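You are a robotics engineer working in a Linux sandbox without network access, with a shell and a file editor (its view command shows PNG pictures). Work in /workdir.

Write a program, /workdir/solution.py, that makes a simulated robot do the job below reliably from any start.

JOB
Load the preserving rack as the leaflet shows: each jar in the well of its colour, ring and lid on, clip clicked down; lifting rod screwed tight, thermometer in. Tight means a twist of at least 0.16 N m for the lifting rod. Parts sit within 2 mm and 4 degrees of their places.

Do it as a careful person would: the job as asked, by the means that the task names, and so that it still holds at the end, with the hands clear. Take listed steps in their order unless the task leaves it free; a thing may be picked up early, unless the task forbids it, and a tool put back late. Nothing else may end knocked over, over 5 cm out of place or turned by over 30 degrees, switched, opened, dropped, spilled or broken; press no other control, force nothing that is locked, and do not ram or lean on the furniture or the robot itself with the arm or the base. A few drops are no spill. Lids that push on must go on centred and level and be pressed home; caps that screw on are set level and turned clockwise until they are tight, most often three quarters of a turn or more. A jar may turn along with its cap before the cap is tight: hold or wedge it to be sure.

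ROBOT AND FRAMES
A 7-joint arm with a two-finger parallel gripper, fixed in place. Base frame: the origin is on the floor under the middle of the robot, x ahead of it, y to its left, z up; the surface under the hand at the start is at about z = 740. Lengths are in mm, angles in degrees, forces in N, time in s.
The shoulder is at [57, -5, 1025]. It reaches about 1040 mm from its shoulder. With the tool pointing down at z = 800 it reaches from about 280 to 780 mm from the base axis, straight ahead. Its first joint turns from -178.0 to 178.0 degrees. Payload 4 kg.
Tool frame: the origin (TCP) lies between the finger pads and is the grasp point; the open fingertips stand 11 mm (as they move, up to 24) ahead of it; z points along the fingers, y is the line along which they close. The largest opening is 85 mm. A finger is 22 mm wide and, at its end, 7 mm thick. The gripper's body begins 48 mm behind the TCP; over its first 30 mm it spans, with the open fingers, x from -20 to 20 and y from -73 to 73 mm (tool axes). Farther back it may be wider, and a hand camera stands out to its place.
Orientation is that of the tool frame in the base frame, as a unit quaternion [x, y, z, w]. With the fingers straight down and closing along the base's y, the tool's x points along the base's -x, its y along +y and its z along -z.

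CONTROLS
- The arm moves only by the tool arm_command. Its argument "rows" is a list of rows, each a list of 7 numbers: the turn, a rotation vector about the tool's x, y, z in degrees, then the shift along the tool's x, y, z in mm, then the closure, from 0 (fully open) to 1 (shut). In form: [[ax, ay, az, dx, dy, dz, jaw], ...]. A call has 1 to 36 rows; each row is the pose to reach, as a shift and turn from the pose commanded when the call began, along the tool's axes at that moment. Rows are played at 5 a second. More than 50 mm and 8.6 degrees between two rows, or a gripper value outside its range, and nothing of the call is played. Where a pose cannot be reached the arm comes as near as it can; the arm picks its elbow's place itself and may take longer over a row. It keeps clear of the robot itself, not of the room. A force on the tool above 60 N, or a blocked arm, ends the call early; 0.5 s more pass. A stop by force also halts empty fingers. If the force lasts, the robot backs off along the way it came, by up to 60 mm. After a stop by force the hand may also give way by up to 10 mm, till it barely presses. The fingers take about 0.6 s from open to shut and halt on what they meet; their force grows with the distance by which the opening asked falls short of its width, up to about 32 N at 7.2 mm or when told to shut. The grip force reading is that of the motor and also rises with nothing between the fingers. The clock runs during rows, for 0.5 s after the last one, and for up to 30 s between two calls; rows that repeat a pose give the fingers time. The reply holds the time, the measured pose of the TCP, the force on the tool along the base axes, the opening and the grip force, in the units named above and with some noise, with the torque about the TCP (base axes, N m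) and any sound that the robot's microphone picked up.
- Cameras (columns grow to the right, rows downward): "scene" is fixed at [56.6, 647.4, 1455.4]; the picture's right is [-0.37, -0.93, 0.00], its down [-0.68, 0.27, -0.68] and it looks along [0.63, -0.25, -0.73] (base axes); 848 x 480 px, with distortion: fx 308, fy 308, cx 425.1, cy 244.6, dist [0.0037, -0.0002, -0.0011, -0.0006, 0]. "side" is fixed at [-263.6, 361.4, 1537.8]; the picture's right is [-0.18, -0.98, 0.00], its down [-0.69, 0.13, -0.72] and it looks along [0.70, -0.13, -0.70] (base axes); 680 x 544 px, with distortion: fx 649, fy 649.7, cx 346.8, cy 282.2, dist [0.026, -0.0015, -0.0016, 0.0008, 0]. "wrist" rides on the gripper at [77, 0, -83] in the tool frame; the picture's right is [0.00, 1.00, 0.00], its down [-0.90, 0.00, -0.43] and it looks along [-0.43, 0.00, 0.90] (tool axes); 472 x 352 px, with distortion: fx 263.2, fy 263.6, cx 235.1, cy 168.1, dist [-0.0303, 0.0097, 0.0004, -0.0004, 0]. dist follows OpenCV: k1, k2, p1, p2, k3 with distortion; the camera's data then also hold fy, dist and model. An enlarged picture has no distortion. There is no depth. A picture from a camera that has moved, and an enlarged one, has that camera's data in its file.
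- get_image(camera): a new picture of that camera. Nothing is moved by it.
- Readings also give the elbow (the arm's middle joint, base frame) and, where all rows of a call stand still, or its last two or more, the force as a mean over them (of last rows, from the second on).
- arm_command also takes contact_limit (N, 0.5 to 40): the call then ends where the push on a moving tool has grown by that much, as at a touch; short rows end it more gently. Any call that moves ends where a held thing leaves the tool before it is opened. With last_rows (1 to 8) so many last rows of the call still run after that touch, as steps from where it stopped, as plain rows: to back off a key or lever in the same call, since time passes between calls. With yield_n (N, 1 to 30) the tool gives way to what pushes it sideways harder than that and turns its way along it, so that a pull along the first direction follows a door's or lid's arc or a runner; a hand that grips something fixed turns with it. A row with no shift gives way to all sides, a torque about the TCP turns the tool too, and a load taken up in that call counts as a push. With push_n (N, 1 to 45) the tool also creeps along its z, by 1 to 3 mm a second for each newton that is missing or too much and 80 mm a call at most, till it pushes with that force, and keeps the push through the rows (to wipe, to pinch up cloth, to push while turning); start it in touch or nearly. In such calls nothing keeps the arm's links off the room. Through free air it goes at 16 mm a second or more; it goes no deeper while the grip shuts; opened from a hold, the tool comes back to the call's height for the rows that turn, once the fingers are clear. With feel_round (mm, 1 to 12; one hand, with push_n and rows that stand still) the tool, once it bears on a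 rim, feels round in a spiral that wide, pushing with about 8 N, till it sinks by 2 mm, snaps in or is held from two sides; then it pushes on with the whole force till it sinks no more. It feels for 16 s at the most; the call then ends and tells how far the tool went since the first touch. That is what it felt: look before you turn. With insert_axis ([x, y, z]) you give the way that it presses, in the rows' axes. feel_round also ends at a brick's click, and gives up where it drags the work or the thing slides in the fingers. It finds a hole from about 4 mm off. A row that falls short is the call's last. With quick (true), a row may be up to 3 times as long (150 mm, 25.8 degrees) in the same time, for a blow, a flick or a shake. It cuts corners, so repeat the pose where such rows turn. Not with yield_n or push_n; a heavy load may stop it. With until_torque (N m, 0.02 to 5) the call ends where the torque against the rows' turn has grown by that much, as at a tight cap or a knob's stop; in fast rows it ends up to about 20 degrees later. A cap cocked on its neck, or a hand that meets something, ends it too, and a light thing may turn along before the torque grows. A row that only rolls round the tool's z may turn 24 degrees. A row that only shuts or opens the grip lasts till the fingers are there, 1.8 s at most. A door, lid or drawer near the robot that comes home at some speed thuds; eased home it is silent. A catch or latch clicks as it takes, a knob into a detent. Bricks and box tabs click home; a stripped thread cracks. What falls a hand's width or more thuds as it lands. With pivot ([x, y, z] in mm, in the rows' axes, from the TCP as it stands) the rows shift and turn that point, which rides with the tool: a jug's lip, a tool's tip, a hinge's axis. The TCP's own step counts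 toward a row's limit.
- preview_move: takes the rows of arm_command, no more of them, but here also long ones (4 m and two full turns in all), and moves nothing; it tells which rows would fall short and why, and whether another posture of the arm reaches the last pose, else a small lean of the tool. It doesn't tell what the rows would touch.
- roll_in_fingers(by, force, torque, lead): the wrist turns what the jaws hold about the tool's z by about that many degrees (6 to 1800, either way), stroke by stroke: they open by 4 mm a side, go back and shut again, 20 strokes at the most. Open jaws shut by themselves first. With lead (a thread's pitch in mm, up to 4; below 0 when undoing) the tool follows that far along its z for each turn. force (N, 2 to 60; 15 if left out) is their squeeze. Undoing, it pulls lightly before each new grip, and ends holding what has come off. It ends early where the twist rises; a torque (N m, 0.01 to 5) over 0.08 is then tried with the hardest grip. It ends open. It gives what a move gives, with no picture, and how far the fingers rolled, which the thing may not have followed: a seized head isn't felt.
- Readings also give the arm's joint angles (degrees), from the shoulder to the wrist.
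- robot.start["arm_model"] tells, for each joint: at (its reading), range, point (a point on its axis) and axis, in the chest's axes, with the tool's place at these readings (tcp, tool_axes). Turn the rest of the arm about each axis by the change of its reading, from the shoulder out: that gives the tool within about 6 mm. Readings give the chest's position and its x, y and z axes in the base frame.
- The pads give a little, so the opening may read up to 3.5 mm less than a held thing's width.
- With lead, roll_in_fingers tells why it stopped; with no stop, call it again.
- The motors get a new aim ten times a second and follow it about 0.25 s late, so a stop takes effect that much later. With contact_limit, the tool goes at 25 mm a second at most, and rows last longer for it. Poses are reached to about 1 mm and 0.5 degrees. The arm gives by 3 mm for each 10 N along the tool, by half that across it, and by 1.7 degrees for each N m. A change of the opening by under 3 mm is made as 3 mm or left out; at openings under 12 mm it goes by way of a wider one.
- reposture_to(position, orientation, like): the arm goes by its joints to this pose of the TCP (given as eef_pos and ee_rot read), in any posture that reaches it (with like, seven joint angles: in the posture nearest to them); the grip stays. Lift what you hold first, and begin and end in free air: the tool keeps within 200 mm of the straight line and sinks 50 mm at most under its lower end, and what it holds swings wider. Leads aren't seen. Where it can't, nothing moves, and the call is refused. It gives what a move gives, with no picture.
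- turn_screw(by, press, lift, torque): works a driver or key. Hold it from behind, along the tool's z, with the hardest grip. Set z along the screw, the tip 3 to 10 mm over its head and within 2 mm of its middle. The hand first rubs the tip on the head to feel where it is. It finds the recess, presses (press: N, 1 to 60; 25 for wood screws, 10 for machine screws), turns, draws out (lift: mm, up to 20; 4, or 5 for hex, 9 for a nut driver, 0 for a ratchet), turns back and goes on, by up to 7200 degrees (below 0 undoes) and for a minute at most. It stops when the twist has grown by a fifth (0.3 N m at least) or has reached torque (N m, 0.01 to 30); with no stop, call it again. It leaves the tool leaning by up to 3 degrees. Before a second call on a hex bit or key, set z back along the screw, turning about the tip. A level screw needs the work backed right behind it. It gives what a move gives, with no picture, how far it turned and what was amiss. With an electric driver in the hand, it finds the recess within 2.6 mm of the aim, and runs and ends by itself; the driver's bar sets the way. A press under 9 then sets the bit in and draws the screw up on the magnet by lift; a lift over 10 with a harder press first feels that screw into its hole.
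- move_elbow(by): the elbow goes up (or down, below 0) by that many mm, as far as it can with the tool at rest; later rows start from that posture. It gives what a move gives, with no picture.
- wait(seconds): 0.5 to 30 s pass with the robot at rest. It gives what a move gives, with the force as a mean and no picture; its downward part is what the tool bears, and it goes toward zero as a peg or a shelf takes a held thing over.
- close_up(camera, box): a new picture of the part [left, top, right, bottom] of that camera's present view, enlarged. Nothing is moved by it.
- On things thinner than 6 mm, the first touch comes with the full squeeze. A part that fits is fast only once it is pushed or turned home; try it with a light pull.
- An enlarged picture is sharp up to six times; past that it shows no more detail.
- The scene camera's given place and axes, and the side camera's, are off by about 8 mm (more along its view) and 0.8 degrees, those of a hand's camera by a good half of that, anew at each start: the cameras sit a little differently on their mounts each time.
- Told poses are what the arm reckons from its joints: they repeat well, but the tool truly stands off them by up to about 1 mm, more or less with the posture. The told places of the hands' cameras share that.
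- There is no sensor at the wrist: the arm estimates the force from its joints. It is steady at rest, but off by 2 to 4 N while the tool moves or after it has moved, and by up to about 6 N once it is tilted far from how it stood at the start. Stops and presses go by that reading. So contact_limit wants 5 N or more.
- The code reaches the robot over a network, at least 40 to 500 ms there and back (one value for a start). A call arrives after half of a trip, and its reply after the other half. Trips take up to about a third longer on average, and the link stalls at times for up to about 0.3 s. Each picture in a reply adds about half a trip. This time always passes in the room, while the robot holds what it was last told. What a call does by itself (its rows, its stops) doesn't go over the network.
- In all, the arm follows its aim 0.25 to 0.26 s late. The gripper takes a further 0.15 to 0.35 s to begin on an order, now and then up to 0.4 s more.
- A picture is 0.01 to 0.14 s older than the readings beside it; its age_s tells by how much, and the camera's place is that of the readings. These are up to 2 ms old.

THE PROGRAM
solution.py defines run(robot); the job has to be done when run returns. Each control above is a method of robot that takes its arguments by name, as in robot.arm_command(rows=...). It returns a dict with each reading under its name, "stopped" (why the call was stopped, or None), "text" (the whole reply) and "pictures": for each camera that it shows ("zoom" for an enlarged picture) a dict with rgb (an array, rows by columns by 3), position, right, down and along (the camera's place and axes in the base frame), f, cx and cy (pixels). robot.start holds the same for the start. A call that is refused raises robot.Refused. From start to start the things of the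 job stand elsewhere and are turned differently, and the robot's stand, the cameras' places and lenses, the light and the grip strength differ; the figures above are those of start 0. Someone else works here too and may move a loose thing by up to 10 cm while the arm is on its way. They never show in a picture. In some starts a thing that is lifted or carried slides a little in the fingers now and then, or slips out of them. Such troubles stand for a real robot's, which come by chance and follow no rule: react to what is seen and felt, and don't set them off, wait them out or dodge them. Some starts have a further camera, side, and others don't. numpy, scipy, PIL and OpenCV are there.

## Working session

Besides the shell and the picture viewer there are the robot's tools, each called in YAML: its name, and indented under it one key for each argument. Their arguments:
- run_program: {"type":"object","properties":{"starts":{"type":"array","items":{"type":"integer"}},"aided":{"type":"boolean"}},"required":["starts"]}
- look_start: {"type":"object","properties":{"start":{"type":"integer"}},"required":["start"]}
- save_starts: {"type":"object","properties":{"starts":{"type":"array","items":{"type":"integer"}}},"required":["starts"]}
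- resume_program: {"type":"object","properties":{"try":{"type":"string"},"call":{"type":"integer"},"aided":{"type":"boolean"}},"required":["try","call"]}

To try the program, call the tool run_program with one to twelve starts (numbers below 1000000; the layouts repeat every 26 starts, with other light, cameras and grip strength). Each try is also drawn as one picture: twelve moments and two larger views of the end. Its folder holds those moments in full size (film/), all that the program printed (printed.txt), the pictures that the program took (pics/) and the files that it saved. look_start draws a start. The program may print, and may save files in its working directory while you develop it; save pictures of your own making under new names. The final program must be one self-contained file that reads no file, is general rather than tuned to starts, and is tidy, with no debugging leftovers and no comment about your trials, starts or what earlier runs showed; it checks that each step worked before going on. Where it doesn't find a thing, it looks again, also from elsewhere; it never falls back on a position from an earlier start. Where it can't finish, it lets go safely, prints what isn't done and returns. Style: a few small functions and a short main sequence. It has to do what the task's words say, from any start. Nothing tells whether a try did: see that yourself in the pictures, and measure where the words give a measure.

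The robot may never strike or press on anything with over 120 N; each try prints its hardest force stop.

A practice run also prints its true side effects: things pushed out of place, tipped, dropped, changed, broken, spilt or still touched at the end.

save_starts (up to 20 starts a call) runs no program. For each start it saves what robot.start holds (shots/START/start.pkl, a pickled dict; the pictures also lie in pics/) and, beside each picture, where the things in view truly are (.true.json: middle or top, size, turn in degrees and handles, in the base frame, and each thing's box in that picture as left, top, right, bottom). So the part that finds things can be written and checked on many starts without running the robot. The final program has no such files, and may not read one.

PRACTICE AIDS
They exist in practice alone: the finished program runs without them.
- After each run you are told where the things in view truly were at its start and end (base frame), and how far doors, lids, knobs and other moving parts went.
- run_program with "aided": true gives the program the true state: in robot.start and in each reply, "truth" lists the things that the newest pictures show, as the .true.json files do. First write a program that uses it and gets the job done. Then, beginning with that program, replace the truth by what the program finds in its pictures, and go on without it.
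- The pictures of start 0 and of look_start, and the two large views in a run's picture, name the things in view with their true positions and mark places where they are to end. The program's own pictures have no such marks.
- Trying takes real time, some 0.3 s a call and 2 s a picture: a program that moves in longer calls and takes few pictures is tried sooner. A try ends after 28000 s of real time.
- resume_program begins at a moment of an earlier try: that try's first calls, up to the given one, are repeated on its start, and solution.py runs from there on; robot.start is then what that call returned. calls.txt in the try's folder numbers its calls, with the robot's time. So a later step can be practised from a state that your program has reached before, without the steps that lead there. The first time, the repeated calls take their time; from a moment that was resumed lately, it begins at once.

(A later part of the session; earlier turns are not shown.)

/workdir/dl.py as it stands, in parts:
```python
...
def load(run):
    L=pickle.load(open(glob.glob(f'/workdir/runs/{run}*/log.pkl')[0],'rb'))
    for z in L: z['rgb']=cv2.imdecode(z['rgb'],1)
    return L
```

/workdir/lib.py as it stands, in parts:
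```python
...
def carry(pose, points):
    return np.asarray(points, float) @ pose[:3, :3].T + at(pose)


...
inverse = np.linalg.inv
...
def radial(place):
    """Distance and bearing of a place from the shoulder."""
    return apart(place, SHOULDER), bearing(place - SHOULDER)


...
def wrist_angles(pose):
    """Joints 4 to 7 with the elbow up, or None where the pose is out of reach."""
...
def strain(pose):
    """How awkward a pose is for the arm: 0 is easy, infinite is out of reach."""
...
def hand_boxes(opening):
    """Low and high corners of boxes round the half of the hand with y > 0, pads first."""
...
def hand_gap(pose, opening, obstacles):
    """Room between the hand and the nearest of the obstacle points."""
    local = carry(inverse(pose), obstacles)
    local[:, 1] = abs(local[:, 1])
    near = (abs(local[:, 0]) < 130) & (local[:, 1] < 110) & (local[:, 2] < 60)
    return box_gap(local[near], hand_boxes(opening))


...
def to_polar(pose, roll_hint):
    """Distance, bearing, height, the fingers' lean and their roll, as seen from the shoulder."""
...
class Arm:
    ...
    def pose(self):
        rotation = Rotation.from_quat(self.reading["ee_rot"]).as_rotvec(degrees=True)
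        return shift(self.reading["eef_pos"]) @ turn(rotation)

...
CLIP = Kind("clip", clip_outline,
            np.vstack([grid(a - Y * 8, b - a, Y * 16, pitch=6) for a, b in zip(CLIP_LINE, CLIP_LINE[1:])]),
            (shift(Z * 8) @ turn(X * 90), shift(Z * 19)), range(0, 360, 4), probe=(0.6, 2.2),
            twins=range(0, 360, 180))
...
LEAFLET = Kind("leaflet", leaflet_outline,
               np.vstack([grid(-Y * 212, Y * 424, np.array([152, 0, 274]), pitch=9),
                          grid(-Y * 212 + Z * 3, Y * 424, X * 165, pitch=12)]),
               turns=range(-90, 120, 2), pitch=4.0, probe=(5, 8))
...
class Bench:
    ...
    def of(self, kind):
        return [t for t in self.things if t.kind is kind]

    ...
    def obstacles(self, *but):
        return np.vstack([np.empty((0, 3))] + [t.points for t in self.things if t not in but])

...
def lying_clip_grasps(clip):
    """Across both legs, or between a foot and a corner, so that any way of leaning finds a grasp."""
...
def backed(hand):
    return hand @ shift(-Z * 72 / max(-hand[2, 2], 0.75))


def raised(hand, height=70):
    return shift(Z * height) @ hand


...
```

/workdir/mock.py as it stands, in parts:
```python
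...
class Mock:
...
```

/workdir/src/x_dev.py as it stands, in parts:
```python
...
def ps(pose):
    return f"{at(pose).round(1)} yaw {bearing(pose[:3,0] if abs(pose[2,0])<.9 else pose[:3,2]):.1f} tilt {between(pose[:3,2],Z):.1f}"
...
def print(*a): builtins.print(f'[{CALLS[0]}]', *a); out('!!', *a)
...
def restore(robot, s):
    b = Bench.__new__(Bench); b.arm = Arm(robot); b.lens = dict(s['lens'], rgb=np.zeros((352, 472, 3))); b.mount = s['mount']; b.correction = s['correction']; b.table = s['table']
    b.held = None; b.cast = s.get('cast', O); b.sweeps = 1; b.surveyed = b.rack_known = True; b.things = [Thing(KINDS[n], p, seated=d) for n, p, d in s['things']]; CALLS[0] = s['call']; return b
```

```bash
cd /workdir; cat src/f_hand.py
```

```text
# ---------------------------------------------------------------- choosing grasps and places

@dataclass
class Grasp:
    pose: np.ndarray                    # the hand, in the thing's frame
    opening: float
    width: float                        # what the fingers read when they hold it
    cost: float = 0.0
    gentle: bool = False


def pinch(place, facing, tilt, width):
    """The hand with the low end of its pads, shut to `width`, at a place."""
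    x = -11 * np.clip(tilt / 40, -1, 1)
    lift = (11 - abs(x)) * abs(np.sin(np.radians(tilt)))
    return tool(place + Z * lift, facing, tilt) @ shift([-x, 0, -fingertip(width)])


def is_upright(thing):
    return between(thing.pose[:3, 2], Z) < 25


def grasp_of(thing, hand, opening, width, cost=0.0, gentle=False):
    return Grasp(inverse(thing.pose) @ hand, opening, width, cost, gentle)


def jar_grasps(jar):
    return [grasp_of(jar, tool(carry(jar.pose, Z * 52), facing, tilt), opening, 53.5, tilt / 8 + cost)
            for facing in ROUND for tilt in (0, 8, 16, 26) for opening, cost in ((74, 0), (63, 1))]


def lid_grasps(lid):
    return [grasp_of(lid, pinch(lid.place + Z * 2.5, facing, tilt, 54), opening, 53.5, tilt / 12 + cost)
            for facing in ROUND for tilt in (0, 10, 20, 30, 42) for opening, cost in ((70, 0), (62, 1))]


def tab_grasps(ring):
    """The fingers reach down past both sides of the tab, or else pinch it with their very tips."""
    return [Grasp(shift([x, 0, -depth]) @ turn([lean, tilt, 0]) @ pinch(O, 180, 0, 12), 19, 11,
                  cost + (abs(lean) + abs(tilt)) / 2, depth == 0)
            for x, depth, cost in ((39, 7, 0), (41, 7, 2), (39, 0, 9))
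            for lean in (0, -3, 3) for tilt in (0, -3, 3)]


def push_grasps(ring, way):
    """The open fingers stand behind the ring, outside of its rails."""
    behind = flat(ring.place, bearing(way)) @ shift([-33, 0, -4])
    return [grasp_of(ring, behind @ turn([lean, tilt, 0]) @ pinch(O, 180, 0, 39), 39, 39,
                     (abs(lean) + abs(tilt)) / 4) for lean in (0, -3, 3, -6, 6) for tilt in (0, -6, 6)]


def leg_grasps(clip, tilts):
    """Across the legs of a clip that lies on its side; tilted from its hump toward its feet."""
    feet = bearing(-clip.pose[:3, 2])
    place = carry(clip.pose, Z * 2) - Z * 6.3
    return [grasp_of(clip, pinch(place, feet + back, tilt, 61), opening, 60, cost + abs(tilt - tilts[0]) / 15)
            for back in ((0,) if tilts[0] else (0, 180)) for tilt in tilts for opening, cost in ((76, 0), (68, 1))]


def lying_clip_grasps(clip):
    """Across both legs, or between a foot and a corner, so that any way of leaning finds a grasp."""
    tilts = 0, 20, 35, 45, 52, 58
    grasps = leg_grasps(clip, tilts)
    corners_and_skews = ((-28.2, 8), 0), ((-11, 19), 0), ((-11, 19), 11), ((30.7, 9), 0), ((28.2, 8), 23)
    for ((x, z), skew), side in itertools.product(corners_and_skews, (1, -1)):
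        corner, foot = np.array([(side * x, 0, z), (side * 30.7, 0, -18.8)])
        across = carry(turn(Y * skew * side), foot - corner)
        place, width = carry(clip.pose, (corner + foot) / 2) - Z * 6.3, (foot - corner) @ unit(across)
        grasps += [grasp_of(clip, pinch(place, bearing(clip.pose[:3, :3] @ across) + back, tilt, width),
                            width + 14, width, 3 + skew / 10 + tilt / 15) for back in (90, -90) for tilt in tilts]
    return grasps


def turning_clip_grasps(clip):
    return leg_grasps(clip, (45, 40, 50))


def hump_grasps(clip):
    along = bearing(clip.pose[:3, 0])
    return [grasp_of(clip, pinch(carry(clip.pose, Z * 11), along + back, tilt, 16), 32, 16, abs(tilt) / 8)
            for back in (0, 180) for tilt in (0, 10, 20, 30) if is_upright(clip)]


def stick_grasps(stick):
    """From above or from a side, best near the head where the stick's weight is."""
    along, grasps = stick.pose[:3, 2], []
    head, shaft = (31, 8) if stick.kind is ROD else (42, 6)
    holds = (30, shaft, 0), (0, head, 1), (48, shaft, 1.5), (70, shaft, 3)
    for (down, width, cost), roll, tilt, back in itertools.product(
            holds, range(-40, 41, 8), range(0, 55, 9), (0, 180)):
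        place = stick.place - along * down
        hand = tool(place, bearing(along) + back, tilt) @ shift([8 * tilt / 45, 0, 6 - fingertip(width)])
        grasps.append(grasp_of(stick, about(place, turn(along * roll)) @ hand, width + 12, width,
                               cost + abs(roll) / 20 + tilt / 25))
    return grasps


def head_grasps(stick):
    """Over the head toward the tip, so that the same hand can hold the stick upright."""
    width, depth = (31, 8) if stick.kind is ROD else (42, 12)
    return [grasp_of(stick, tool(stick.place, bearing(-stick.pose[:3, 2]), tilt) @ shift(Z * (depth - fingertip(width))),
                     width + 16, width, abs(tilt - 45) / 10) for tilt in (45, 38, 52)]


def backed(hand):
    return hand @ shift(-Z * 72 / max(-hand[2, 2], 0.75))


def raised(hand, height=70):
    return shift(Z * height) @ hand


def awkwardness(hand, opening, obstacles):
    """The cost of having the hand at a thing, and of the ways there and back; infinite if it won't do."""
    if hand[2, 2] > -0.45 or wrist_angles(hand) is None:
        return np.inf
    poses = hand, backed(hand), raised(hand)
    cost = sum(map(strain, poses)) / 2
    if cost == np.inf or hand_bottom(hand, opening) < TABLE - 0.5:
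        return np.inf
    near = obstacles[apart(obstacles, at(hand)) < 330]
    gap = min(hand_gap(pose, opening, near) for pose in (*poses, hand @ shift(-Z * 25)))
    return cost + max(0, 10 - gap) / 3 if gap > 1.5 else np.inf


def ranked_grasps(bench, thing, grasps):
    obstacles = bench.obstacles(thing)
    costs = [g.cost + awkwardness(thing.pose @ g.pose, g.opening, obstacles) for g in grasps]
    return [(c, g) for c, g in sorted(zip(costs, grasps), key=lambda pair: pair[0]) if c < np.inf]


def ranked_targets(bench, thing, grasp, targets, roll):
    """The targets, and their twins, at which the grasp can deliver the thing; the best first."""
    obstacles, found = bench.obstacles(thing), []
    for i, target in enumerate(targets):
        for pose in (target @ turn(Z * a) for a in thing.kind.twins):
            cost = awkwardness(pose @ grasp.pose, grasp.opening, obstacles)
            if cost < np.inf:
                found.append((cost + i / 10 + abs(wrist_angles(pose @ grasp.pose)[3] - roll) / 150, pose))
        if found and min(cost for cost, _ in found) < 1.5 + i / 8:
            break
    return sorted(found, key=lambda pair: pair[0])


def best_grasp(bench, thing, grasps, targets):
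    """The least awkward grasp that serves for both taking and placing, with its cost."""
    best = np.inf, None
    for cost, grasp in ranked_grasps(bench, thing, grasps)[:25]:
        if cost < best[0] - 0.7:
            placed = ranked_targets(bench, thing, grasp, targets, wrist_angles(thing.pose @ grasp.pose)[3])
            if placed and cost + placed[0][0] < best[0]:
                best = cost + placed[0][0], grasp
    return best


def free_spots(bench, thing):
    """Roomy places within easy reach, the best first."""
    nearest = cKDTree(bench.obstacles(thing)[:, :2])
    spots = [polar(r, a, TABLE) for r in range(380, 690, 25) for a in np.arange(-80, 110, 1500 / r)]
    room = [min(nearest.query(s[:2])[0], depth_in(bench.table, s) + 10, 110) for s in spots]
    worth = [r - apart(s, thing.place) / 25 - abs(radial(s)[0] - 540) / 10 for r, s in zip(room, spots)]
    chosen = []
    for i in np.argsort(worth)[::-1]:
        if room[i] > 45 and len(chosen) < 12 and all(apart(spots[i], s) > 55 for s in chosen):
            chosen.append(spots[i])
    return chosen


def free_poses(bench, thing, rest, next_grasps):
    """Poses on free table in which one of the next grasps will be easy."""
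    nearest, found = cKDTree(bench.obstacles(thing)[:, :2]), []
    for i, spot in enumerate(free_spots(bench, thing)):
        for angle in range(0, 360, 30 if len(thing.kind.turns) > 1 else 360):
            there = Thing(thing.kind, flat(spot, radial(spot)[1] + angle) @ rest)
            if (nearest.query(there.points[:, :2])[0].min() > 18
                    and min(depth_in(bench.table, p) for p in there.points[::7]) > 25):
                obstacles = bench.obstacles(thing)
                cost = min(g.cost + awkwardness(there.pose @ g.pose, g.opening, obstacles)
                           for g in next_grasps(there)[:4])
                found.append((cost + i / 5, there.pose))
    return [pose for cost, pose in sorted(found, key=lambda pair: pair[0])[:14] if cost < 8]


# ---------------------------------------------------------------- taking and setting down

def holds(arm, grasp):
    return grasp.width - 4.5 < arm.width < grasp.width + 3.5


def look_again(bench, thing, slack=None):
    """Updates a thing's pose from a new picture; tells how far it was off."""
    view = bench.picture(thing.points)
    seen = fit(thing.kind, thing.pose, [view], 5, slack or np.multiply(thing.kind.slack, (1, 1, 0, 0, 0, 1)))
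    if seen.match < 0.7 * thing.kind.sure:
        bench.things.remove(thing)
        raise Trouble(f"the {thing.kind.name} is not where it should be")
    if thing.views and apart(seen.place, thing.place) < 5:
        seen = fit(thing.kind, seen.pose, [view] * 4 + thing.views, 2)
    else:
        thing.views = []
    off = np.linalg.norm(seen.points - thing.points, axis=1).max()
    thing.pose = seen.pose
    return off


def approach(bench, thing, grasp):
    """Goes over the thing, looks at it once more and lowers the open fingers; tells the hand's aim."""
    arm = bench.arm
    for _ in range(3):
        arm.opening = grasp.opening
        hand = thing.pose @ grasp.pose
        arm.travel(backed(hand), bench.obstacles(), then=[hand, raised(hand)])
        if look_again(bench, thing) < 6:
            break
    hand = thing.pose @ grasp.pose
    if awkwardness(hand, grasp.opening, bench.obstacles(thing)) == np.inf:
        raise Trouble(f"no room for the hand at the {thing.kind.name}")
    arm.line(hand @ shift(-Z * 34))
    touched = arm.line(hand @ shift(-Z * 8), contact_limit=8)
    if touched or arm.line(hand @ shift(Z * 2 * grasp.gentle), contact_limit=6):
        if np.linalg.norm(at(arm.pose) - at(hand)) > 3.5:
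            raise Trouble(f"the hand met something at the {thing.kind.name}")
    return hand


def take(bench, thing, grasp):
    arm, hand = bench.arm, approach(bench, thing, grasp)
    arm.grip(9.5 if grasp.gentle else 0)
    if not holds(arm, grasp):
        arm.grip(grasp.opening)
        raise Trouble(f"the fingers missed the {thing.kind.name}")
    sideways = Y * at(inverse(arm.pose) @ hand)[1]
    arm.load = Thing(thing.kind, inverse(arm.pose @ shift(sideways)) @ thing.pose)
    bench.held = thing, grasp
    if arm.line(raised(arm.pose), 10):
        raise Trouble(f"the {thing.kind.name} did not come up")


def regauge(bench, reach, slack, outline=None):
    """Measures how the thing sits in the fingers now; tells whether it was seen there."""
    arm = bench.arm
    expected = Thing(arm.load.kind, arm.pose @ arm.load.pose)
    view = bench.picture(expected.points, 2 * reach)
    seen = fit(expected.kind, expected.pose, [view], reach, slack, arm.pose @ shift(Z * 15), outline)
    if seen.match > 0.45:
        arm.load.pose = inverse(arm.pose) @ seen.pose
    return seen.match > 0.45


def bring(bench, targets, height=45):
    """Carries the thing over one of the targets and tells which."""
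    arm, (thing, grasp) = bench.arm, bench.held
    for _, target in ranked_targets(bench, thing, grasp, targets, arm.reading["joint angles"][6])[:6]:
        hand = target @ inverse(arm.load.pose)
        path = arm.plan(raised(hand, height), bench.obstacles(thing), then=[hand])
        if path:
            if arm.follow(path) or not holds(arm, grasp):
                raise Trouble(f"the {thing.kind.name} did not arrive")
            return target
    raise Trouble(f"no way to bring the {thing.kind.name} to its place")


def lower(bench, target, entry=3.0):
    """Lowers the thing till it bears on something; tells how much too high it is then."""
    arm = bench.arm
    hand = target @ inverse(arm.load.pose)
    arm.line(raised(hand, entry + 12), 10)
    if not arm.line(raised(hand, entry + 2), contact_limit=7):
        arm.line(raised(hand, -6), contact_limit=6)
    return arm.pose[2, 3] - hand[2, 3]


def feel_in(bench, target, depth):
    """Lowers the thing `depth` into its hole; where it bears on the rim, tries a little to each side."""
    arm, (thing, grasp) = bench.arm, bench.held
    across = bearing(arm.pose[:3, 1])
    for distance, angle in [(0, 0), *itertools.product((2.2, 4.4), (90, -90, 0, 180))]:
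        if lower(bench, shift(distance * heading(across + angle)) @ target, depth) < depth / 2:
            if holds(arm, grasp):
                return
            break
        arm.nudge(Z * 6)
    raise Trouble(f"the {thing.kind.name} does not go in")


def let_go(bench, pose=None):
    """Opens the fingers and draws the hand back."""
    arm, (thing, grasp) = bench.arm, bench.held
    thing.pose, thing.views = arm.pose @ arm.load.pose if pose is None else pose, []
    arm.load = bench.held = None
    arm.grip(grasp.opening)
    arm.line(backed(arm.pose), 15)


def settled(bench, target):
    """The target, moved level to where the held thing is."""
    return shift((at(bench.arm.pose @ bench.arm.load.pose) - at(target)) * [1, 1, 0]) @ target


def set_down(bench, targets, tolerance=6):
    target = bring(bench, targets)
    if lower(bench, target) > tolerance:
        raise Trouble("the place to set it down is not free")
    let_go(bench, settled(bench, target))


def is_covered(bench, thing):
    """Whether a stick lies on or over the thing."""
    for stick in bench.loose(ROD) + bench.loose(THERMOMETER):
        if stick is not thing:
            distance, nearest = cKDTree(thing.points[:, :2]).query(stick.points[:, :2])
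            under = thing.points[nearest[distance < 5], 2].max(initial=0)
            if (stick.points[distance < 5, 2] > under).any():
                return True
    return False


def handiest(bench, things, grasps_of, targets_of):
    """The thing that is easiest to move, with its grasp and its targets; or None."""
    best = np.inf, None
    for thing in sorted(things, key=lambda t: radial(t.place)[0]):
        if best[0] > 3 and not is_covered(bench, thing):
            targets = targets_of(thing)
            cost, grasp = best_grasp(bench, thing, grasps_of(thing), targets)
            if cost < best[0]:
                best = cost, (thing, grasp, targets)
    return best[1]


def move_one(bench, things, grasps_of, rest, next_grasps):
    """Sets one of the things on free table, ready for its next grasp; tells whether it could."""
    choice = handiest(bench, things, grasps_of, lambda t: free_poses(bench, t, rest, next_grasps))
    if choice:
        take(bench, *choice[:2])
        set_down(bench, choice[2])
    return bool(choice)
```

```bash
cd /workdir; cat src/g_job.py; cat src/x_run.py src/x_dev.py; cat dev.py t4.py t13.py smoke.sh
```

```text
# ---------------------------------------------------------------- getting hold of the parts

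def lay_aside(bench, things):
    kind = things[0].kind
    first, then = {CLIP: (lying_clip_grasps, turning_clip_grasps), LID: (lid_grasps, lid_grasps)}.get(
        kind, (stick_grasps, head_grasps))
    return move_one(bench, things, first, kind.rests[0], then)


def make_room(bench, things):
    """Moves away what lies nearest to things that can't be taken."""
    others = [t for kind in (ROD, THERMOMETER, LID, CLIP) for t in bench.loose(kind)
              if t not in things and (kind is LID or not is_upright(t))]
    gaps = {t: min(cKDTree(t.points).query(thing.points)[0].min() for thing in things) for t in others}
    if not any(gaps[t] < 90 and lay_aside(bench, [t]) for t in sorted(others, key=gaps.get)):
        raise Trouble(f"no {things[0].kind.name} can be taken")


def slide_ring(bench, rings):
    """Pushes the foremost ring along its rails till its tab stands out past their ends."""
    if not bench.of(BOARD):
        return False
    arm, board = bench.arm, bench.of(BOARD)[0]

    def rail(ring):
        return board.pose[:3, 0] * np.sign(board.pose[:3, 0] @ ring.pose[:3, 0])

    def stroke(ring):
        return 1.025 * (RAIL_END - 22 - (ring.place - board.place) @ rail(ring))

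    ring = min(rings, key=stroke)
    way = rail(ring)
    choice = handiest(bench, [ring], lambda r: push_grasps(r, way), lambda r: [shift(way * stroke(r)) @ r.pose])
    if choice:
        hand = approach(bench, ring, choice[1])
        arm.line(shift(way * (stroke(ring) + 4)) @ hand, 8)
        arm.nudge(-3 * way)
        arm.line(backed(arm.pose))
        ring.pose = shift(way * stroke(ring)) @ ring.pose
        views = bench.look(board.place, 130, 300)
        for thing in (board, *rings) if views else ():
            thing.pose, thing.views = fit(thing.kind, thing.pose, views).pose, views
    return bool(choice)


def stand_clip_up(bench, clips):
    """Turns a clip from its side onto its feet; lays it handier first where that is needed."""
    lying = [clip for clip in clips if not is_upright(clip)]
    return lying and (move_one(bench, lying, turning_clip_grasps, CLIP.rests[1], hump_grasps)
                      or lay_aside(bench, lying))


def fetch(bench, kind, grasps_of, target, prepare=None):
    """Takes a thing in a grasp that can deliver it, first of all one that lies astray on the rack."""
    for _ in range(6):
        things = bench.on_rack(bench.loose(kind)) or bench.loose(kind)
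        if not things:
            raise Trouble(f"no {kind.name} was found")
        choice = handiest(bench, things, grasps_of, lambda thing: [target])
        if choice:
            take(bench, *choice[:2])
            return choice[0]
        if not (prepare and prepare(bench, things)):
            make_room(bench, things)
    raise Trouble(f"no {kind.name} can be taken")


def deliver(bench, target, height=45):
    """Carries the thing over its place on the rack and tells the pose to lower it to."""
    target = bring(bench, [target], height)
    check_rack(bench)
    return target


# ---------------------------------------------------------------- the steps of the job

def confirm(bench, thing, target, slack):
    """Looks at a thing that was let go and marks it as seated if it is."""
    look_again(bench, thing, slack)
    tilt, high = between(thing.pose[:3, 2], Z), thing.place[2] - target[2, 3]
    if apart(thing.place, at(target)) > 3.5 or tilt > 5 or abs(high) > 4.5:
        raise Trouble(f"the {thing.kind.name} does not sit right")
    thing.seated = True


def in_well(bench, colour, height, angle=0.0):
    return bench.rack @ flat(WELL_CIRCLE * heading(WELLS[colour]) + Z * (7 + height), angle)


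def seat_jar(bench, colour):
    jar = fetch(bench, JARS[colour], jar_grasps, in_well(bench, colour, 0))
    target = deliver(bench, in_well(bench, colour, 0))
    feel_in(bench, target, 16)
    let_go(bench, target)
    jar.seated = True
    bench.picture(jar.points)


def seat_ring(bench, colour):
    arm, target = bench.arm, in_well(bench, colour, 56, 0 if colour in ("purple", "yellow") else 180)
    ring = fetch(bench, RING, tab_grasps, target, slide_ring)
    deliver(bench, target)
    if not regauge(bench, 5, (4, 0.4, 3, 0.7, 5, 0.7)):
        raise Trouble("the ring is not in the fingers")
    for height in (22, 11, 0.8):
        arm.line(raised(target @ inverse(arm.load.pose), height), 5)
    let_go(bench)
    confirm(bench, ring, target, (3, 3, 2, 3, 3, 5))


def seat_lid(bench, colour):
    lid = fetch(bench, LID, lid_grasps, in_well(bench, colour, 58))
    target = deliver(bench, in_well(bench, colour, 58))
    if lower(bench, target, 6) > 2.5:
        raise Trouble("the lid does not go on")
    bench.arm.nudge(-Z * 4)
    bench.arm.nudge(Z * 3)
    let_go(bench, settled(bench, target))
    confirm(bench, lid, target, (3, 3, 0, 0, 0, 0))


def press_down(arm, place, snaps):
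    """Presses straight down in steps till one more snap is heard, or the force grows too high."""
    free = arm.reading["force"][2]
    for _ in range(12):
        if arm.snaps == snaps and arm.reading["force"][2] - free < 34:
            arm.nudge((place - at(arm.pose)) * [0.7, 0.7, 0] - Z * 3.5)
    arm.nudge(Z * max(arm.reading["force"][2] - 3, 0) * 0.55)


def seat_clip(bench, colour):
    clip = fetch(bench, CLIP, hump_grasps, in_well(bench, colour, 63, 90), stand_clip_up)
    target = deliver(bench, in_well(bench, colour, 63, 90), 55)
    arm, snaps = bench.arm, bench.arm.snaps
    if lower(bench, target, 26) > 4:
        raise Trouble("the clip does not go over the lid")
    press_down(arm, at(target @ inverse(arm.load.pose)), snaps)
    if arm.snaps == snaps:
        raise Trouble("the clip did not click")
    let_go(bench, target)
    clip.seated = True
    bench.picture(clip.points)


def gauge_tip(bench, length, near):
    """Finds where the tip of the upright stick is, by touching bare table and looking at it there."""
    arm, stick = bench.arm, bench.held[0]
    spots = sorted(free_spots(bench, stick)[:6], key=lambda spot: apart(spot, near))
    high = lower(bench, bring(bench, [shift(spot + Z * length) for spot in spots], 25))
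    arm.load.pose = arm.load.pose @ shift(-Z * high)
    arm.nudge(Z * 12)
    regauge(bench, 9, (0, 0.3, 0, 0.5, 5, 0.5), tip_outline(3.7 if stick.kind is ROD else 2.75, length))


def insert_stick(bench, kind, mouth, depth):
    """Takes a stick by its head, turns it upright and stands it `depth` deep in a hole of the rack."""
    arm, length = bench.arm, -kind.body[:, 2].min()
    target = bench.rack @ shift(mouth + Z * (length - depth))
    stick = fetch(bench, kind, head_grasps, target, lay_aside)
    gauge_tip(bench, length, at(target))
    target = deliver(bench, target, depth + 20)
    feel_in(bench, target, depth)
    arm.nudge(-Z * 3)
    arm.grip(bench.held[1].opening)
    arm.grip(0)
    if not holds(arm, bench.held[1]):
        raise Trouble(f"the {kind.name} did not stay upright")
    let_go(bench, target)
    return stick


def screw_tight(bench, rod):
    arm, hand = bench.arm, tool(rod.place + Z * 6, radial(rod.place)[1])
    arm.opening = 50
    arm.travel(backed(hand), bench.obstacles())
    bench.picture(rod.points)
    arm.line(raised(hand, 25))
    arm.line(hand, contact_limit=8)
    tight = any("rose to the torque" in arm.call("roll_in_fingers", by=720, force=15, torque=0.25, lead=1.5)["text"]
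                for _ in range(6))
    arm.grip(50)
    arm.line(backed(arm.pose))
    if not tight:
        raise Trouble("the rod did not come tight")


def seat_rod(bench):
    standing = [rod for rod in bench.loose(ROD) if is_upright(rod)]
    rod = standing[0] if standing else insert_stick(bench, ROD, Z * 26, 5)
    screw_tight(bench, rod)
    rod.seated = True


def seat_thermometer(bench):
    thermometer = insert_stick(bench, THERMOMETER, TUBE, 45)
    thermometer.seated = True
    bench.picture(thermometer.points)


def steps():
    """The steps in the leaflet's order."""
    closing, others = (seat_ring, seat_lid, seat_clip), ("green", "purple", "yellow")
    return ([(seat_jar, colour) for colour in WELLS] + [(step, "orange") for step in closing]
            + [(step, colour) for step in closing for colour in others] + [(seat_rod,), (seat_thermometer,)])


# ---------------------------------------------------------------- the main sequence

def empty_hand(bench):
    """Draws the hand up and puts back what it still holds."""
    arm = bench.arm
    if bench.held and not holds(arm, bench.held[1]):
        bench.things.remove(bench.held[0])
        arm.load = bench.held = None
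    arm.nudge(Z * np.clip(TABLE + 170 - arm.pose[2, 3], 0, 70), step=10)
    if bench.held:
        set_down(bench, [bench.held[0].pose], tolerance=20)


def withdraw(bench):
    empty_hand(bench)
    bench.arm.straighten()


def recover(bench):
    """After any trouble, and at first: frees the hand and looks over the table."""
    if not bench.surveyed:
        empty_hand(bench)
        survey(bench)


def attempt(bench, step, *details):
    """Does a step, with new tries after any trouble; tells whether it got done."""
    for _ in range(6):
        try:
            recover(bench)
            step(bench, *details)
            return True
        except (Trouble, bench.arm.robot.Refused) as trouble:
            print(f"{step.__name__}: {trouble}")
            bench.surveyed = False
    return False
def run(robot):
    bench = restore(Spy(robot), RESUME) if RESUME else Bench(Spy(robot))
    try:
        if not RESUME:
            if not attempt(bench, report): raise Trouble('no survey')
        for i, (step, *a) in list(enumerate(steps()))[FIRST:LAST]:
            STATES[i] = state(bench); out('STEP', i, step.__name__, *a)
            if not attempt(bench, step, *a): raise Trouble('gave up')
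        STATES[i + 1] = state(bench)
        if LAST > 17: withdraw(bench)
    except Trouble as e: print('TROUBLE', e)
    except Exception as e: print('CRASH', repr(e)[:150]); out(traceback.format_exc())
    finally:
        dump(bench); pickle.dump(STATES, open('states.pkl', 'wb')); out('real', time.time() - T0)


# ================================================================ development wrapper
import pickle, time, traceback
np.set_printoptions(suppress=True, precision=1, linewidth=200)
LOG, PICS, T0 = [], [], time.time()
CALLS = [0]
def out(*a):
    with open('log.txt', 'a') as f: f.write(' '.join(map(str, (f'[{CALLS[0]}]', *a))) + '\n')
def ps(pose):
    return f"{at(pose).round(1)} yaw {bearing(pose[:3,0] if abs(pose[2,0])<.9 else pose[:3,2]):.1f} tilt {between(pose[:3,2],Z):.1f}"
_view = View.__init__
def view_init(self, picture, hand, opening, correction):
    _view(self, picture, hand, opening, correction); self.n = len(PICS)
    z = {k: v for k, v in picture.items() if k != 'rgb'}
    z.update(rgb=cv2.imencode('.png', picture['rgb'])[1], tool=hand, width=opening, correction=correction, call=CALLS[0], name=traceback.extract_stack()[-3:][0].name, fits=[], truth=TRUTH[0]); PICS.append(z)
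View.__init__ = view_init
TRUTH = [None]
class Spy:
    def __init__(s, r): s.r = r; s.start = r.start; s.Refused = r.Refused
    def __getattr__(s, n):
        def f(**k):
            CALLS[0] += 1
            r = getattr(s.r, n)(**k)
            if 'truth' in r: TRUTH[0] = r['truth']
            ex = ' | '.join(l for l in r['text'].split('\n') if not l.startswith(('time_s','eef_pos','ee_rot','force:','moment','width','gripper_force','joint','elbow','chest','truth','mean force','stopped','stops so','no fault')))
            if n == 'preview_move':
                if 'fall short' in ex: out('   preview', ex[ex.find('('):][:150])
            elif n != 'close_up' and (r.get('stopped') or ex or n != 'arm_command' or VERBOSE):
                st = (r.get('stopped') or '').replace('the force on the tool changed by as much as was asked', 'TOUCH').split('; the commanded')[0]
                out('  ', n[:4], r.get('eef_pos'), 'F', r.get('force'), 'w', r.get('width'), st, ex[:200], r.get('joint angles') if n != 'arm_command' else '')
            return r
        return f
VERBOSE = False
def true_near(kind, p):
    name = kind.name.split()[-1]
    c = [t for t in TRUTH[0] or [] if t['name'].endswith(name)]
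    if not c: return ''
    t = min(c, key=lambda t: apart(np.array(t['centre']), p))
    return f"TRUE {t['centre']} yaw {t['yaw']} tilt {t['tilt']} z {t['foot_top_z']}" if apart(np.array(t['centre']), p) < 80 else ''
def report(bench):
    out('cast', bench.cast.round(2).tolist(), 'correction', at(bench.correction), turn_of(bench.correction).round(2).tolist())
    for t in bench.things: out(' ', t.kind.name, ps(t.pose), f'm {t.match:.2f} v{len(t.views)}', true_near(t.kind, t.place)[:26])
def dump(bench):
    pickle.dump(PICS, open('log.pkl', 'wb'))
    pickle.dump(state(bench), open('state.pkl', 'wb'))
def state(bench):
    return dict(cast=bench.cast, correction=bench.correction, table=bench.table, mount=bench.mount, lens={k: bench.lens[k] for k in ('f', 'cx', 'cy')}, things=[(t.kind.name, t.pose, t.seated) for t in bench.things], call=CALLS[0])

_fit = fit
def fit(kind, pose, views, *a, **k):
    t = _fit(kind, pose, views, *a, **k)
    who = traceback.extract_stack()[-2].name
    if who not in ('locate', 'find_rack') and views:
        d = inverse(a[2] if len(a) > 2 else level_frame(pose))
        e = d @ t.pose @ inverse(pose) @ inverse(d)
        PICS[views[0].n]['fits'].append((kind.name, pose, t.pose, t.match))
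        out(f'  {who} #{views[0].n} {kind.name} m {t.match:.2f} d', at(e), turn_of(e), ps(t.pose), true_near(kind, t.place) if len(views) == 1 else '')
    return t
_take = take
def take(bench, thing, grasp):
    _take(bench, thing, grasp); out('  width', bench.arm.width)
_lower = lower
def lower(bench, target, *a):
    h = _lower(bench, target, *a); hand = target @ inverse(bench.arm.load.pose)
    out('  lower', to_polar(hand, 0).round(), 'err', at(bench.arm.pose) - at(hand), turn_of(inverse(hand) @ bench.arm.pose)); return h
STATES = {}
import builtins
def print(*a): builtins.print(f'[{CALLS[0]}]', *a); out('!!', *a)
_add = add_things
def add_things(bench, kind, views):
    n = len(bench.things); ok = _add(bench, kind, views)
    if (len(STATES) and len(bench.things) > n) or not ok: out('  found', kind.name, ok, ' '.join(f'{t.place[0]:.0f},{t.place[1]:.0f}:{t.match:.2f}' for t in bench.things[n:]))
    return ok
_offsets = edge_offsets
def edge_offsets(view, outline, pose, reach):
    r = _offsets(view, outline, pose, reach)
    if outline is rack_marks and reach == 1.5: out(f'  rackcheck #{view.n} n {len(r[3])} plain {r[3].mean() if len(r[3]) else 0:.2f}')
    return r
_approach = approach
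def approach(bench, thing, grasp):
    h = thing.pose @ grasp.pose
    out('approach', thing.kind.name, 'polar', to_polar(h, 0).round(), 'open', grasp.opening, 'cost', round(grasp.cost, 1), f't {time.time()-T0:.0f}')
    return _approach(bench, thing, grasp)
KINDS = {k.name: k for k in (*STOCK, RACK, LEAFLET)}
def restore(robot, s):
    b = Bench.__new__(Bench); b.arm = Arm(robot); b.lens = dict(s['lens'], rgb=np.zeros((352, 472, 3))); b.mount = s['mount']; b.correction = s['correction']; b.table = s['table']
    b.held = None; b.cast = s.get('cast', O); b.sweeps = 1; b.surveyed = b.rack_known = True; b.things = [Thing(KINDS[n], p, seated=d) for n, p, d in s['things']]; CALLS[0] = s['call']; return b
"dev.py [RUN STEP] [LAST]: builds solution.py for a whole try or for a resume"
import sys,os,pickle,glob,base64,zlib
a=sys.argv[1:]; last=int(a.pop()) if len(a)%2 else 99
os.system('./mk.sh src/x_dev.py src/x_run.py')
with open('solution.py','a') as f:
    if a:
        d=glob.glob(f'runs/{a[0]}*')[0]; s=pickle.load(open(d+'/states.pkl','rb'))[int(a[1])]
        f.write(f"import base64\nRESUME=pickle.loads(base64.b64decode({base64.b64encode(pickle.dumps(s))}))\nFIRST,LAST={a[1]},{last}\n"); print('resume',os.path.basename(d),'call',s['call'])
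    else: f.write(f'RESUME=None\nFIRST,LAST=0,{last}\n')
"dry run of the planning with a mock robot"
import sys,pickle,time,os,glob,mock,numpy as np, solution as S
def dry(s,n=12,verbose=True,first=0):
    m=mock.Mock(n,S); b=S.restore(m,s); b.arm.straighten()
    S.look_again=lambda *a:0; S.fit=lambda k,p,*a:S.Thing(k,p); S.regauge=lambda *a:True; S.check_rack=lambda b:0; S.holds=lambda *a:True; b.picture=lambda *a:None; S.confirm=lambda b,t,*a:setattr(t,'seated',True)
    S.press_down=lambda arm,*a:setattr(arm,'snaps',arm.snaps+1)
    m.roll_in_fingers=lambda **k:{'text':'rose to the torque'}
    S.out=lambda *a:print(*a) if verbose and a[0] in('approach','STEP','  lower') else 0
    for i,(step,*a) in list(enumerate(S.steps()))[first:]:
        S.out('STEP',i,step.__name__,*a)
        try: step(b,*a)
        except S.Trouble as e: print(n,'FAILS at',i,step.__name__,e); return
    print(n,'ok',m.n)
if __name__=='__main__':
    v='-v' in sys.argv
    for r in [a for a in sys.argv[1:] if a[0]!='-']:
        r,_,k=r.partition(':'); k=int(k or 0)
        d=glob.glob(f'/workdir/runs/{r}*')[0]; dry(pickle.load(open(d+'/states.pkl','rb'))[k],int(d.split('start')[1])%26,v,k)
import pickle,mock,solution as S; from solution import *
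s=pickle.load(open('runs/025_start6/states.pkl','rb'))[0]; b=restore(mock.Mock(6,S),s)
clip=max(b.of(CLIP),key=lambda t:radial(t.place)[0]); ob=b.obstacles(clip); print(radial(clip.place))
for g in lying_clip_grasps(clip):
    h=clip.pose@g.pose
    if wrist_angles(h): print(to_polar(h,0).round(),round(g.opening),[round(strain(p),1) for p in (h,backed(h),raised(h))],round(hand_bottom(h,g.opening)-740,1),[round(hand_gap(p,g.opening,ob)) for p in (h,backed(h),raised(h))])
#!/bin/bash
mkdir -p /workdir/tmp/sm; cd /workdir/tmp/sm; rm -f log.txt; PYTHONPATH=/workdir:$PYTHONPATH python - <<'P'
import solution as S,mock,pickle
S.RESUME=pickle.load(open('/workdir/tmp/s12.pkl','rb')); S.FIRST,S.LAST=0,1
class M(mock.Mock):
    def close_up(s,**k): raise KeyError('smoke ok')
S.run(M(12,S))
P
```

```bash
cd /workdir; sed -i 's/insert_stick(bench, ROD, Z \* 26, 5)/insert_stick(bench, ROD, Z * 26, 6)/' src/g_job.py; python dev.py; sed -i 's/025_start6/027_start6/' t13.py; python t13.py; python - <<'P'
import pickle,mock,solution as S; from solution import *
for r in ('025_start6','027_start6'):
    s=pickle.load(open(f'runs/{r}/states.pkl','rb'))[0]
    for n,p,d in s['things']:
        if n in('clip','leaflet'): print(r,n,ps(p),p[:3,2].round(2))
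P
cat t8.py | head -30; ls shots/6 shots/6/pics
```

```text
[98] (np.float64(948.3006776354987), np.float64(23.241336136321095))
[98] [942.  23. 761. -25. -52. -25.] 79 [np.float64(0.6), np.float64(0.7), np.float64(0.2)] 4.0 [-18, -5, -14]
[98] [935.  23. 764.  -6. -45.  -7.] 70 [np.float64(0.4), np.float64(0.6), np.float64(0.3)] 4.2 [-13, 13, -4]
[98] [932.  23. 763.  -7. -52.  -7.] 70 [np.float64(0.9), np.float64(2.2), np.float64(0.6)] 3.8 [-15, 14, -6]
[98] [930.  23. 762.  -7. -58.  -7.] 70 [np.float64(2.4), np.float64(2.7), np.float64(1.4)] 3.5 [-13, 16, -6]
[98] [934.  23. 764.   3. -45.   4.] 69 [np.float64(0.2), np.float64(0.7), np.float64(0.2)] 4.1 [-5, 22, 2]
[98] [932.  23. 763.   3. -52.   4.] 69 [np.float64(1.1), np.float64(2.2), np.float64(0.7)] 3.8 [-5, 24, 2]
[98] [930.  23. 762.   4. -58.   4.] 69 [np.float64(2.2), np.float64(2.7), np.float64(1.7)] 3.5 [-4, 19, 3]
[0] 025_start6 leaflet [690.7 540.1 740. ] yaw 40.7 tilt 0.0 [0. 0. 1.]
[0] 025_start6 clip [612.1  47.1 748. ] yaw 156.7 tilt 90.0 [0.4 0.9 0. ]
[0] 025_start6 clip [827.4  80.6 748. ] yaw -39.7 tilt 90.0 [-0.6 -0.8  0. ]
[0] 025_start6 clip [636.9 157.4 748. ] yaw 29.5 tilt 90.0 [ 0.5 -0.9  0. ]
[0] 025_start6 clip [930.4 374.4 748. ] yaw -116.3 tilt 90.0 [-0.9  0.4  0. ]
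[0] 027_start6 leaflet [691.6 540.1 740. ] yaw 40.7 tilt 0.0 [0. 0. 1.]
[0] 027_start6 clip [931.3 374.2 748. ] yaw -116.6 tilt 90.0 [-0.9  0.5  0. ]
[0] 027_start6 clip [613.2  46.7 748. ] yaw 156.8 tilt 90.0 [0.4 0.9 0. ]
[0] 027_start6 clip [638. 157. 748.] yaw 29.8 tilt 90.0 [ 0.5 -0.9  0. ]
[0] 027_start6 clip [828.2  80.3 748. ] yaw -39.6 tilt 90.0 [-0.6 -0.8  0. ]
"offline: the survey views of each jar, with the hue inside"
import sys,json; from t7 import *
def truth(n): 
    T={}
    for c in ('side','scene'):
        for f in glob.glob(f'shots/{n%26}/pics/000_{c}.true.json'):
            for t in json.load(open(f))['things']: T[(t['name'],tuple(np.round(np.array(t['centre'])/20)))]=t
    return list(T.values())
def tiles(r):
    L,S=survey_views(r); V=[View(z,z['tool'],z['width'],S['correction']) for z in L]
    return S,[(v,z) for v,z in zip(V,L) if 380<np.linalg.norm(v.eye-v.ground(np.array([[236,175]]),740)[0])<440 and z['f']>300]
if __name__=='__main__':
  ims=[]
  for r in sys.argv[1:]:
    S,T=tiles(r); n=int(r.split('start')[1])
    for c in WELLS:
        t=[t for t in truth(n) if t['name'].startswith(c)][0]; p=np.array(t['centre'])*[1,1,0]+Z*TABLE
        vs=[(v,z) for v,z in T if seeing([v],p+Z*30)]
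        vs.sort(key=lambda vz:np.linalg.norm(vz[0].project(p+Z*30)-[236,176]))
        for v,z in (vs*2)[:2]:
            u=v.project(p+Z*30); im=cv2.getRectSubPix(np.ascontiguousarray(z['rgb'][:,:,::-1]),(110,110),tuple(map(float,u)))
            im=cv2.resize(im,None,fx=1.4,fy=1.4); m=fit(JARS[c],shift(p),[v],3)
            cv2.putText(im,f'{m.match:.2f} {np.linalg.norm(hue(m)):.2f}',(2,12),0,.45,(255,255,255),1); ims.append(im)
  mont(ims,'tmp/m.png',8,1)
shots/6:
pics
start.pkl

shots/6/pics:
000_scene.json
000_scene.png
000_scene.true.json
000_side.json
000_side.png
000_side.true.json
000_wrist.json
000_wrist.png
000_wrist.true.json
```

look_start:
  start: 6

```text
time_s: 0.0
eef_pos: [543.2, 13.5, 989.5]
ee_rot: [0.0, 1.0, 0.0, 0.0]
force: [0.0, 0.0, 0.0]
moment: [0.0, 0.0, 0.0]
width: 85.2
gripper_force: 0.1
joint angles: [-28.6, 35.9, -52.7, 81.6, 28.6, 76.6, 154.6]
elbow: [268.9, -123.0, 1369.1]
chest position: [-0.0, 0.1, 1024.6]
chest axes: [[1.0, 0.0, 0.0], [0.0, 1.0, 0.0], [0.0, 0.0, 1.0]]
pictures: runs/029_start6/pics/000_scene.png, runs/029_start6/pics/000_wrist.png, runs/029_start6/pics/000_side.png
```

View /workdir/runs/029_start6/pics/000_scene.png

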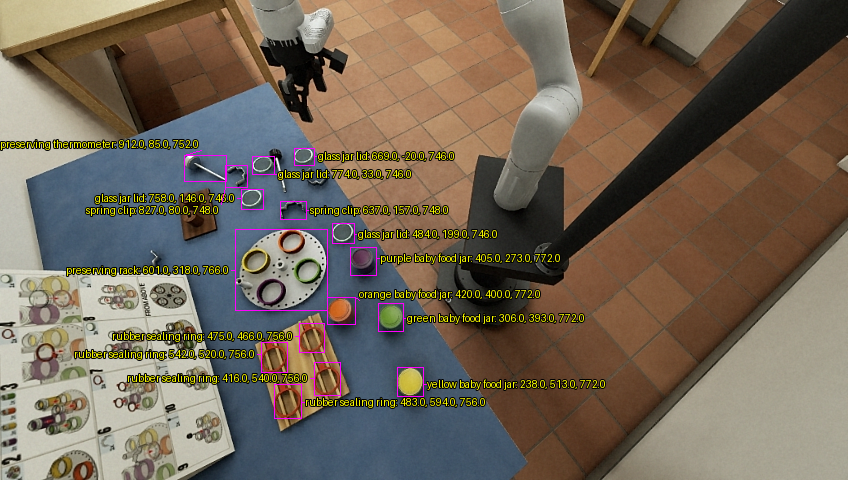

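```bash
cd /workdir; python - <<'P'
import json,glob
for n in (6,4,9,19):
  seen=set()
  for c in ('scene','side'):
    for f in glob.glob(f'shots/{n}/pics/000_{c}.true.json'):
      for t in json.load(open(f))['things']:
        if ('leaf' in t['name'] or 'clip' in t['name']) and (t['name'],round(t['centre'][0])) not in seen:
            seen.add((t['name'],round(t['centre'][0]))); print(n,{k:v for k,v in t.items() if k not in('box',)})
P
```

```text
6 {'name': 'spring clip', 'centre': [827.0, 80.0, 748.0], 'size': [62.0, 16.0, 38.0], 'yaw': -40.0, 'tilt': 90, 'foot_top_z': [740.0, 756.0]}
6 {'name': 'spring clip', 'centre': [637.0, 157.0, 748.0], 'size': [62.0, 16.0, 38.0], 'yaw': 30.0, 'tilt': 90, 'foot_top_z': [740.0, 756.0]}
4 {'name': 'spring clip', 'centre': [742.0, 96.0, 748.0], 'size': [62.0, 16.0, 38.0], 'yaw': -34.0, 'tilt': 90, 'foot_top_z': [740.0, 756.0]}
4 {'name': 'spring clip', 'centre': [739.0, 234.0, 748.0], 'size': [62.0, 16.0, 38.0], 'yaw': 161.0, 'tilt': 90, 'foot_top_z': [740.0, 756.0]}
9 {'name': 'spring clip', 'centre': [328.0, -28.0, 748.0], 'size': [62.0, 16.0, 38.0], 'yaw': 78.0, 'tilt': 90, 'foot_top_z': [740.0, 756.0]}
9 {'name': 'spring clip', 'centre': [489.0, -484.0, 748.0], 'size': [62.0, 16.0, 38.0], 'yaw': -51.0, 'tilt': 90, 'foot_top_z': [740.0, 756.0]}
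19 {'name': 'spring clip', 'centre': [274.0, -157.0, 748.0], 'size': [62.0, 16.0, 38.0], 'yaw': -69.0, 'tilt': 90, 'foot_top_z': [740.0, 756.0]}
19 {'name': 'spring clip', 'centre': [281.0, 301.0, 748.0], 'size': [62.0, 16.0, 38.0], 'yaw': -152.0, 'tilt': 90, 'foot_top_z': [740.0, 756.0]}
```

```bash
cd /workdir; cat > t13.py <<'P'
import pickle,mock,solution as S; from solution import *
for r in ('025_start6','027_start6'):
  s=pickle.load(open(f'runs/{r}/states.pkl','rb'))[0]; b=restore(mock.Mock(6,S),s)
  clip=max(b.of(CLIP),key=lambda t:radial(t.place)[0]); ob=b.obstacles(clip); L=b.of(LEAFLET)[0].pose
  for g in lying_clip_grasps(clip):
    h=clip.pose@g.pose
    if wrist_angles(h):
        loc=carry(inverse(h),ob); loc[:,1]=abs(loc[:,1]); B=hand_boxes(g.opening)
        gaps=np.maximum(B[:,0]-loc[:,None],loc[:,None]-B[:,1]).max(2); i,j=np.unravel_index(gaps.argmin(),gaps.shape)
        print(to_polar(h,0).round(),round(g.opening),[round(float(strain(p)),1) for p in (h,backed(h),raised(h))],[round(hand_gap(p,g.opening,ob)) for p in (h,backed(h),raised(h))],'box',j,loc[i].round(),carry(inverse(L),ob[i]).round())
P
python t13.py
```

```text
[169] [942.  23. 761. -25. -53. -25.] 79 [0.5, 0.7, 0.2] [-18, -5, -14] box 4 [ -2.  29. -82.] [  35. -212.   63.]
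[169] [934.  23. 764.  -5. -45.  -7.] 70 [0.3, 0.6, 0.3] [-13, 13, -4] box 4 [ -1.  56. -67.] [  39. -212.   70.]
[169] [931.  23. 763.  -6. -52.  -7.] 70 [0.9, 2.3, 0.7] [-15, 15, -6] box 4 [  1.  54. -63.] [  35. -212.   63.]
[169] [929.  23. 762.  -7. -58.  -7.] 70 [2.5, 2.7, 1.5] [-13, 17, -6] box 4 [  1.  53. -61.] [  30. -212.   55.]
[169] [934.  23. 764.   3. -45.   4.] 69 [0.2, 0.7, 0.1] [-5, 22, 2] box 4 [ -9.  63. -53.] [  30. -212.   55.]
[169] [931.  23. 763.   4. -52.   4.] 69 [1.1, 2.2, 0.7] [-5, 24, 2] box 4 [ -0.  63. -53.] [  30. -212.   55.]
[169] [929.  23. 762.   4. -58.   4.] 69 [2.2, 2.7, 1.8] [-4, 19, 3] box 4 [ 16.  64. -52.] [  35. -212.   63.]
[169] [960.  24. 764.  22. -54.  22.] 39 [1.4, 0.7, 0.8] [3, 28, 12] box 4 [ 17.  69. -61.] [  39. -212.   70.]
[98] [942.  23. 761. -25. -52. -25.] 79 [0.6, 0.7, 0.2] [-18, -5, -14] box 4 [ -2.  28. -83.] [  35. -212.   63.]
[98] [935.  23. 764.  -6. -45.  -7.] 70 [0.4, 0.6, 0.3] [-13, 13, -4] box 4 [ -1.  56. -67.] [  39. -212.   70.]
[98] [932.  23. 763.  -7. -52.  -7.] 70 [0.9, 2.2, 0.6] [-15, 14, -6] box 4 [  1.  54. -63.] [  35. -212.   63.]
[98] [930.  23. 762.  -7. -58.  -7.] 70 [2.4, 2.7, 1.4] [-13, 16, -6] box 4 [  1.  52. -61.] [  30. -212.   55.]
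[98] [934.  23. 764.   3. -45.   4.] 69 [0.2, 0.7, 0.2] [-5, 22, 2] box 4 [ -9.  63. -54.] [  30. -212.   55.]
[98] [932.  23. 763.   3. -52.   4.] 69 [1.1, 2.2, 0.7] [-5, 24, 2] box 4 [ -1.  63. -53.] [  30. -212.   55.]
[98] [930.  23. 762.   4. -58.   4.] 69 [2.2, 2.7, 1.7] [-4, 19, 3] box 4 [ 16.  64. -52.] [  35. -212.   63.]
```

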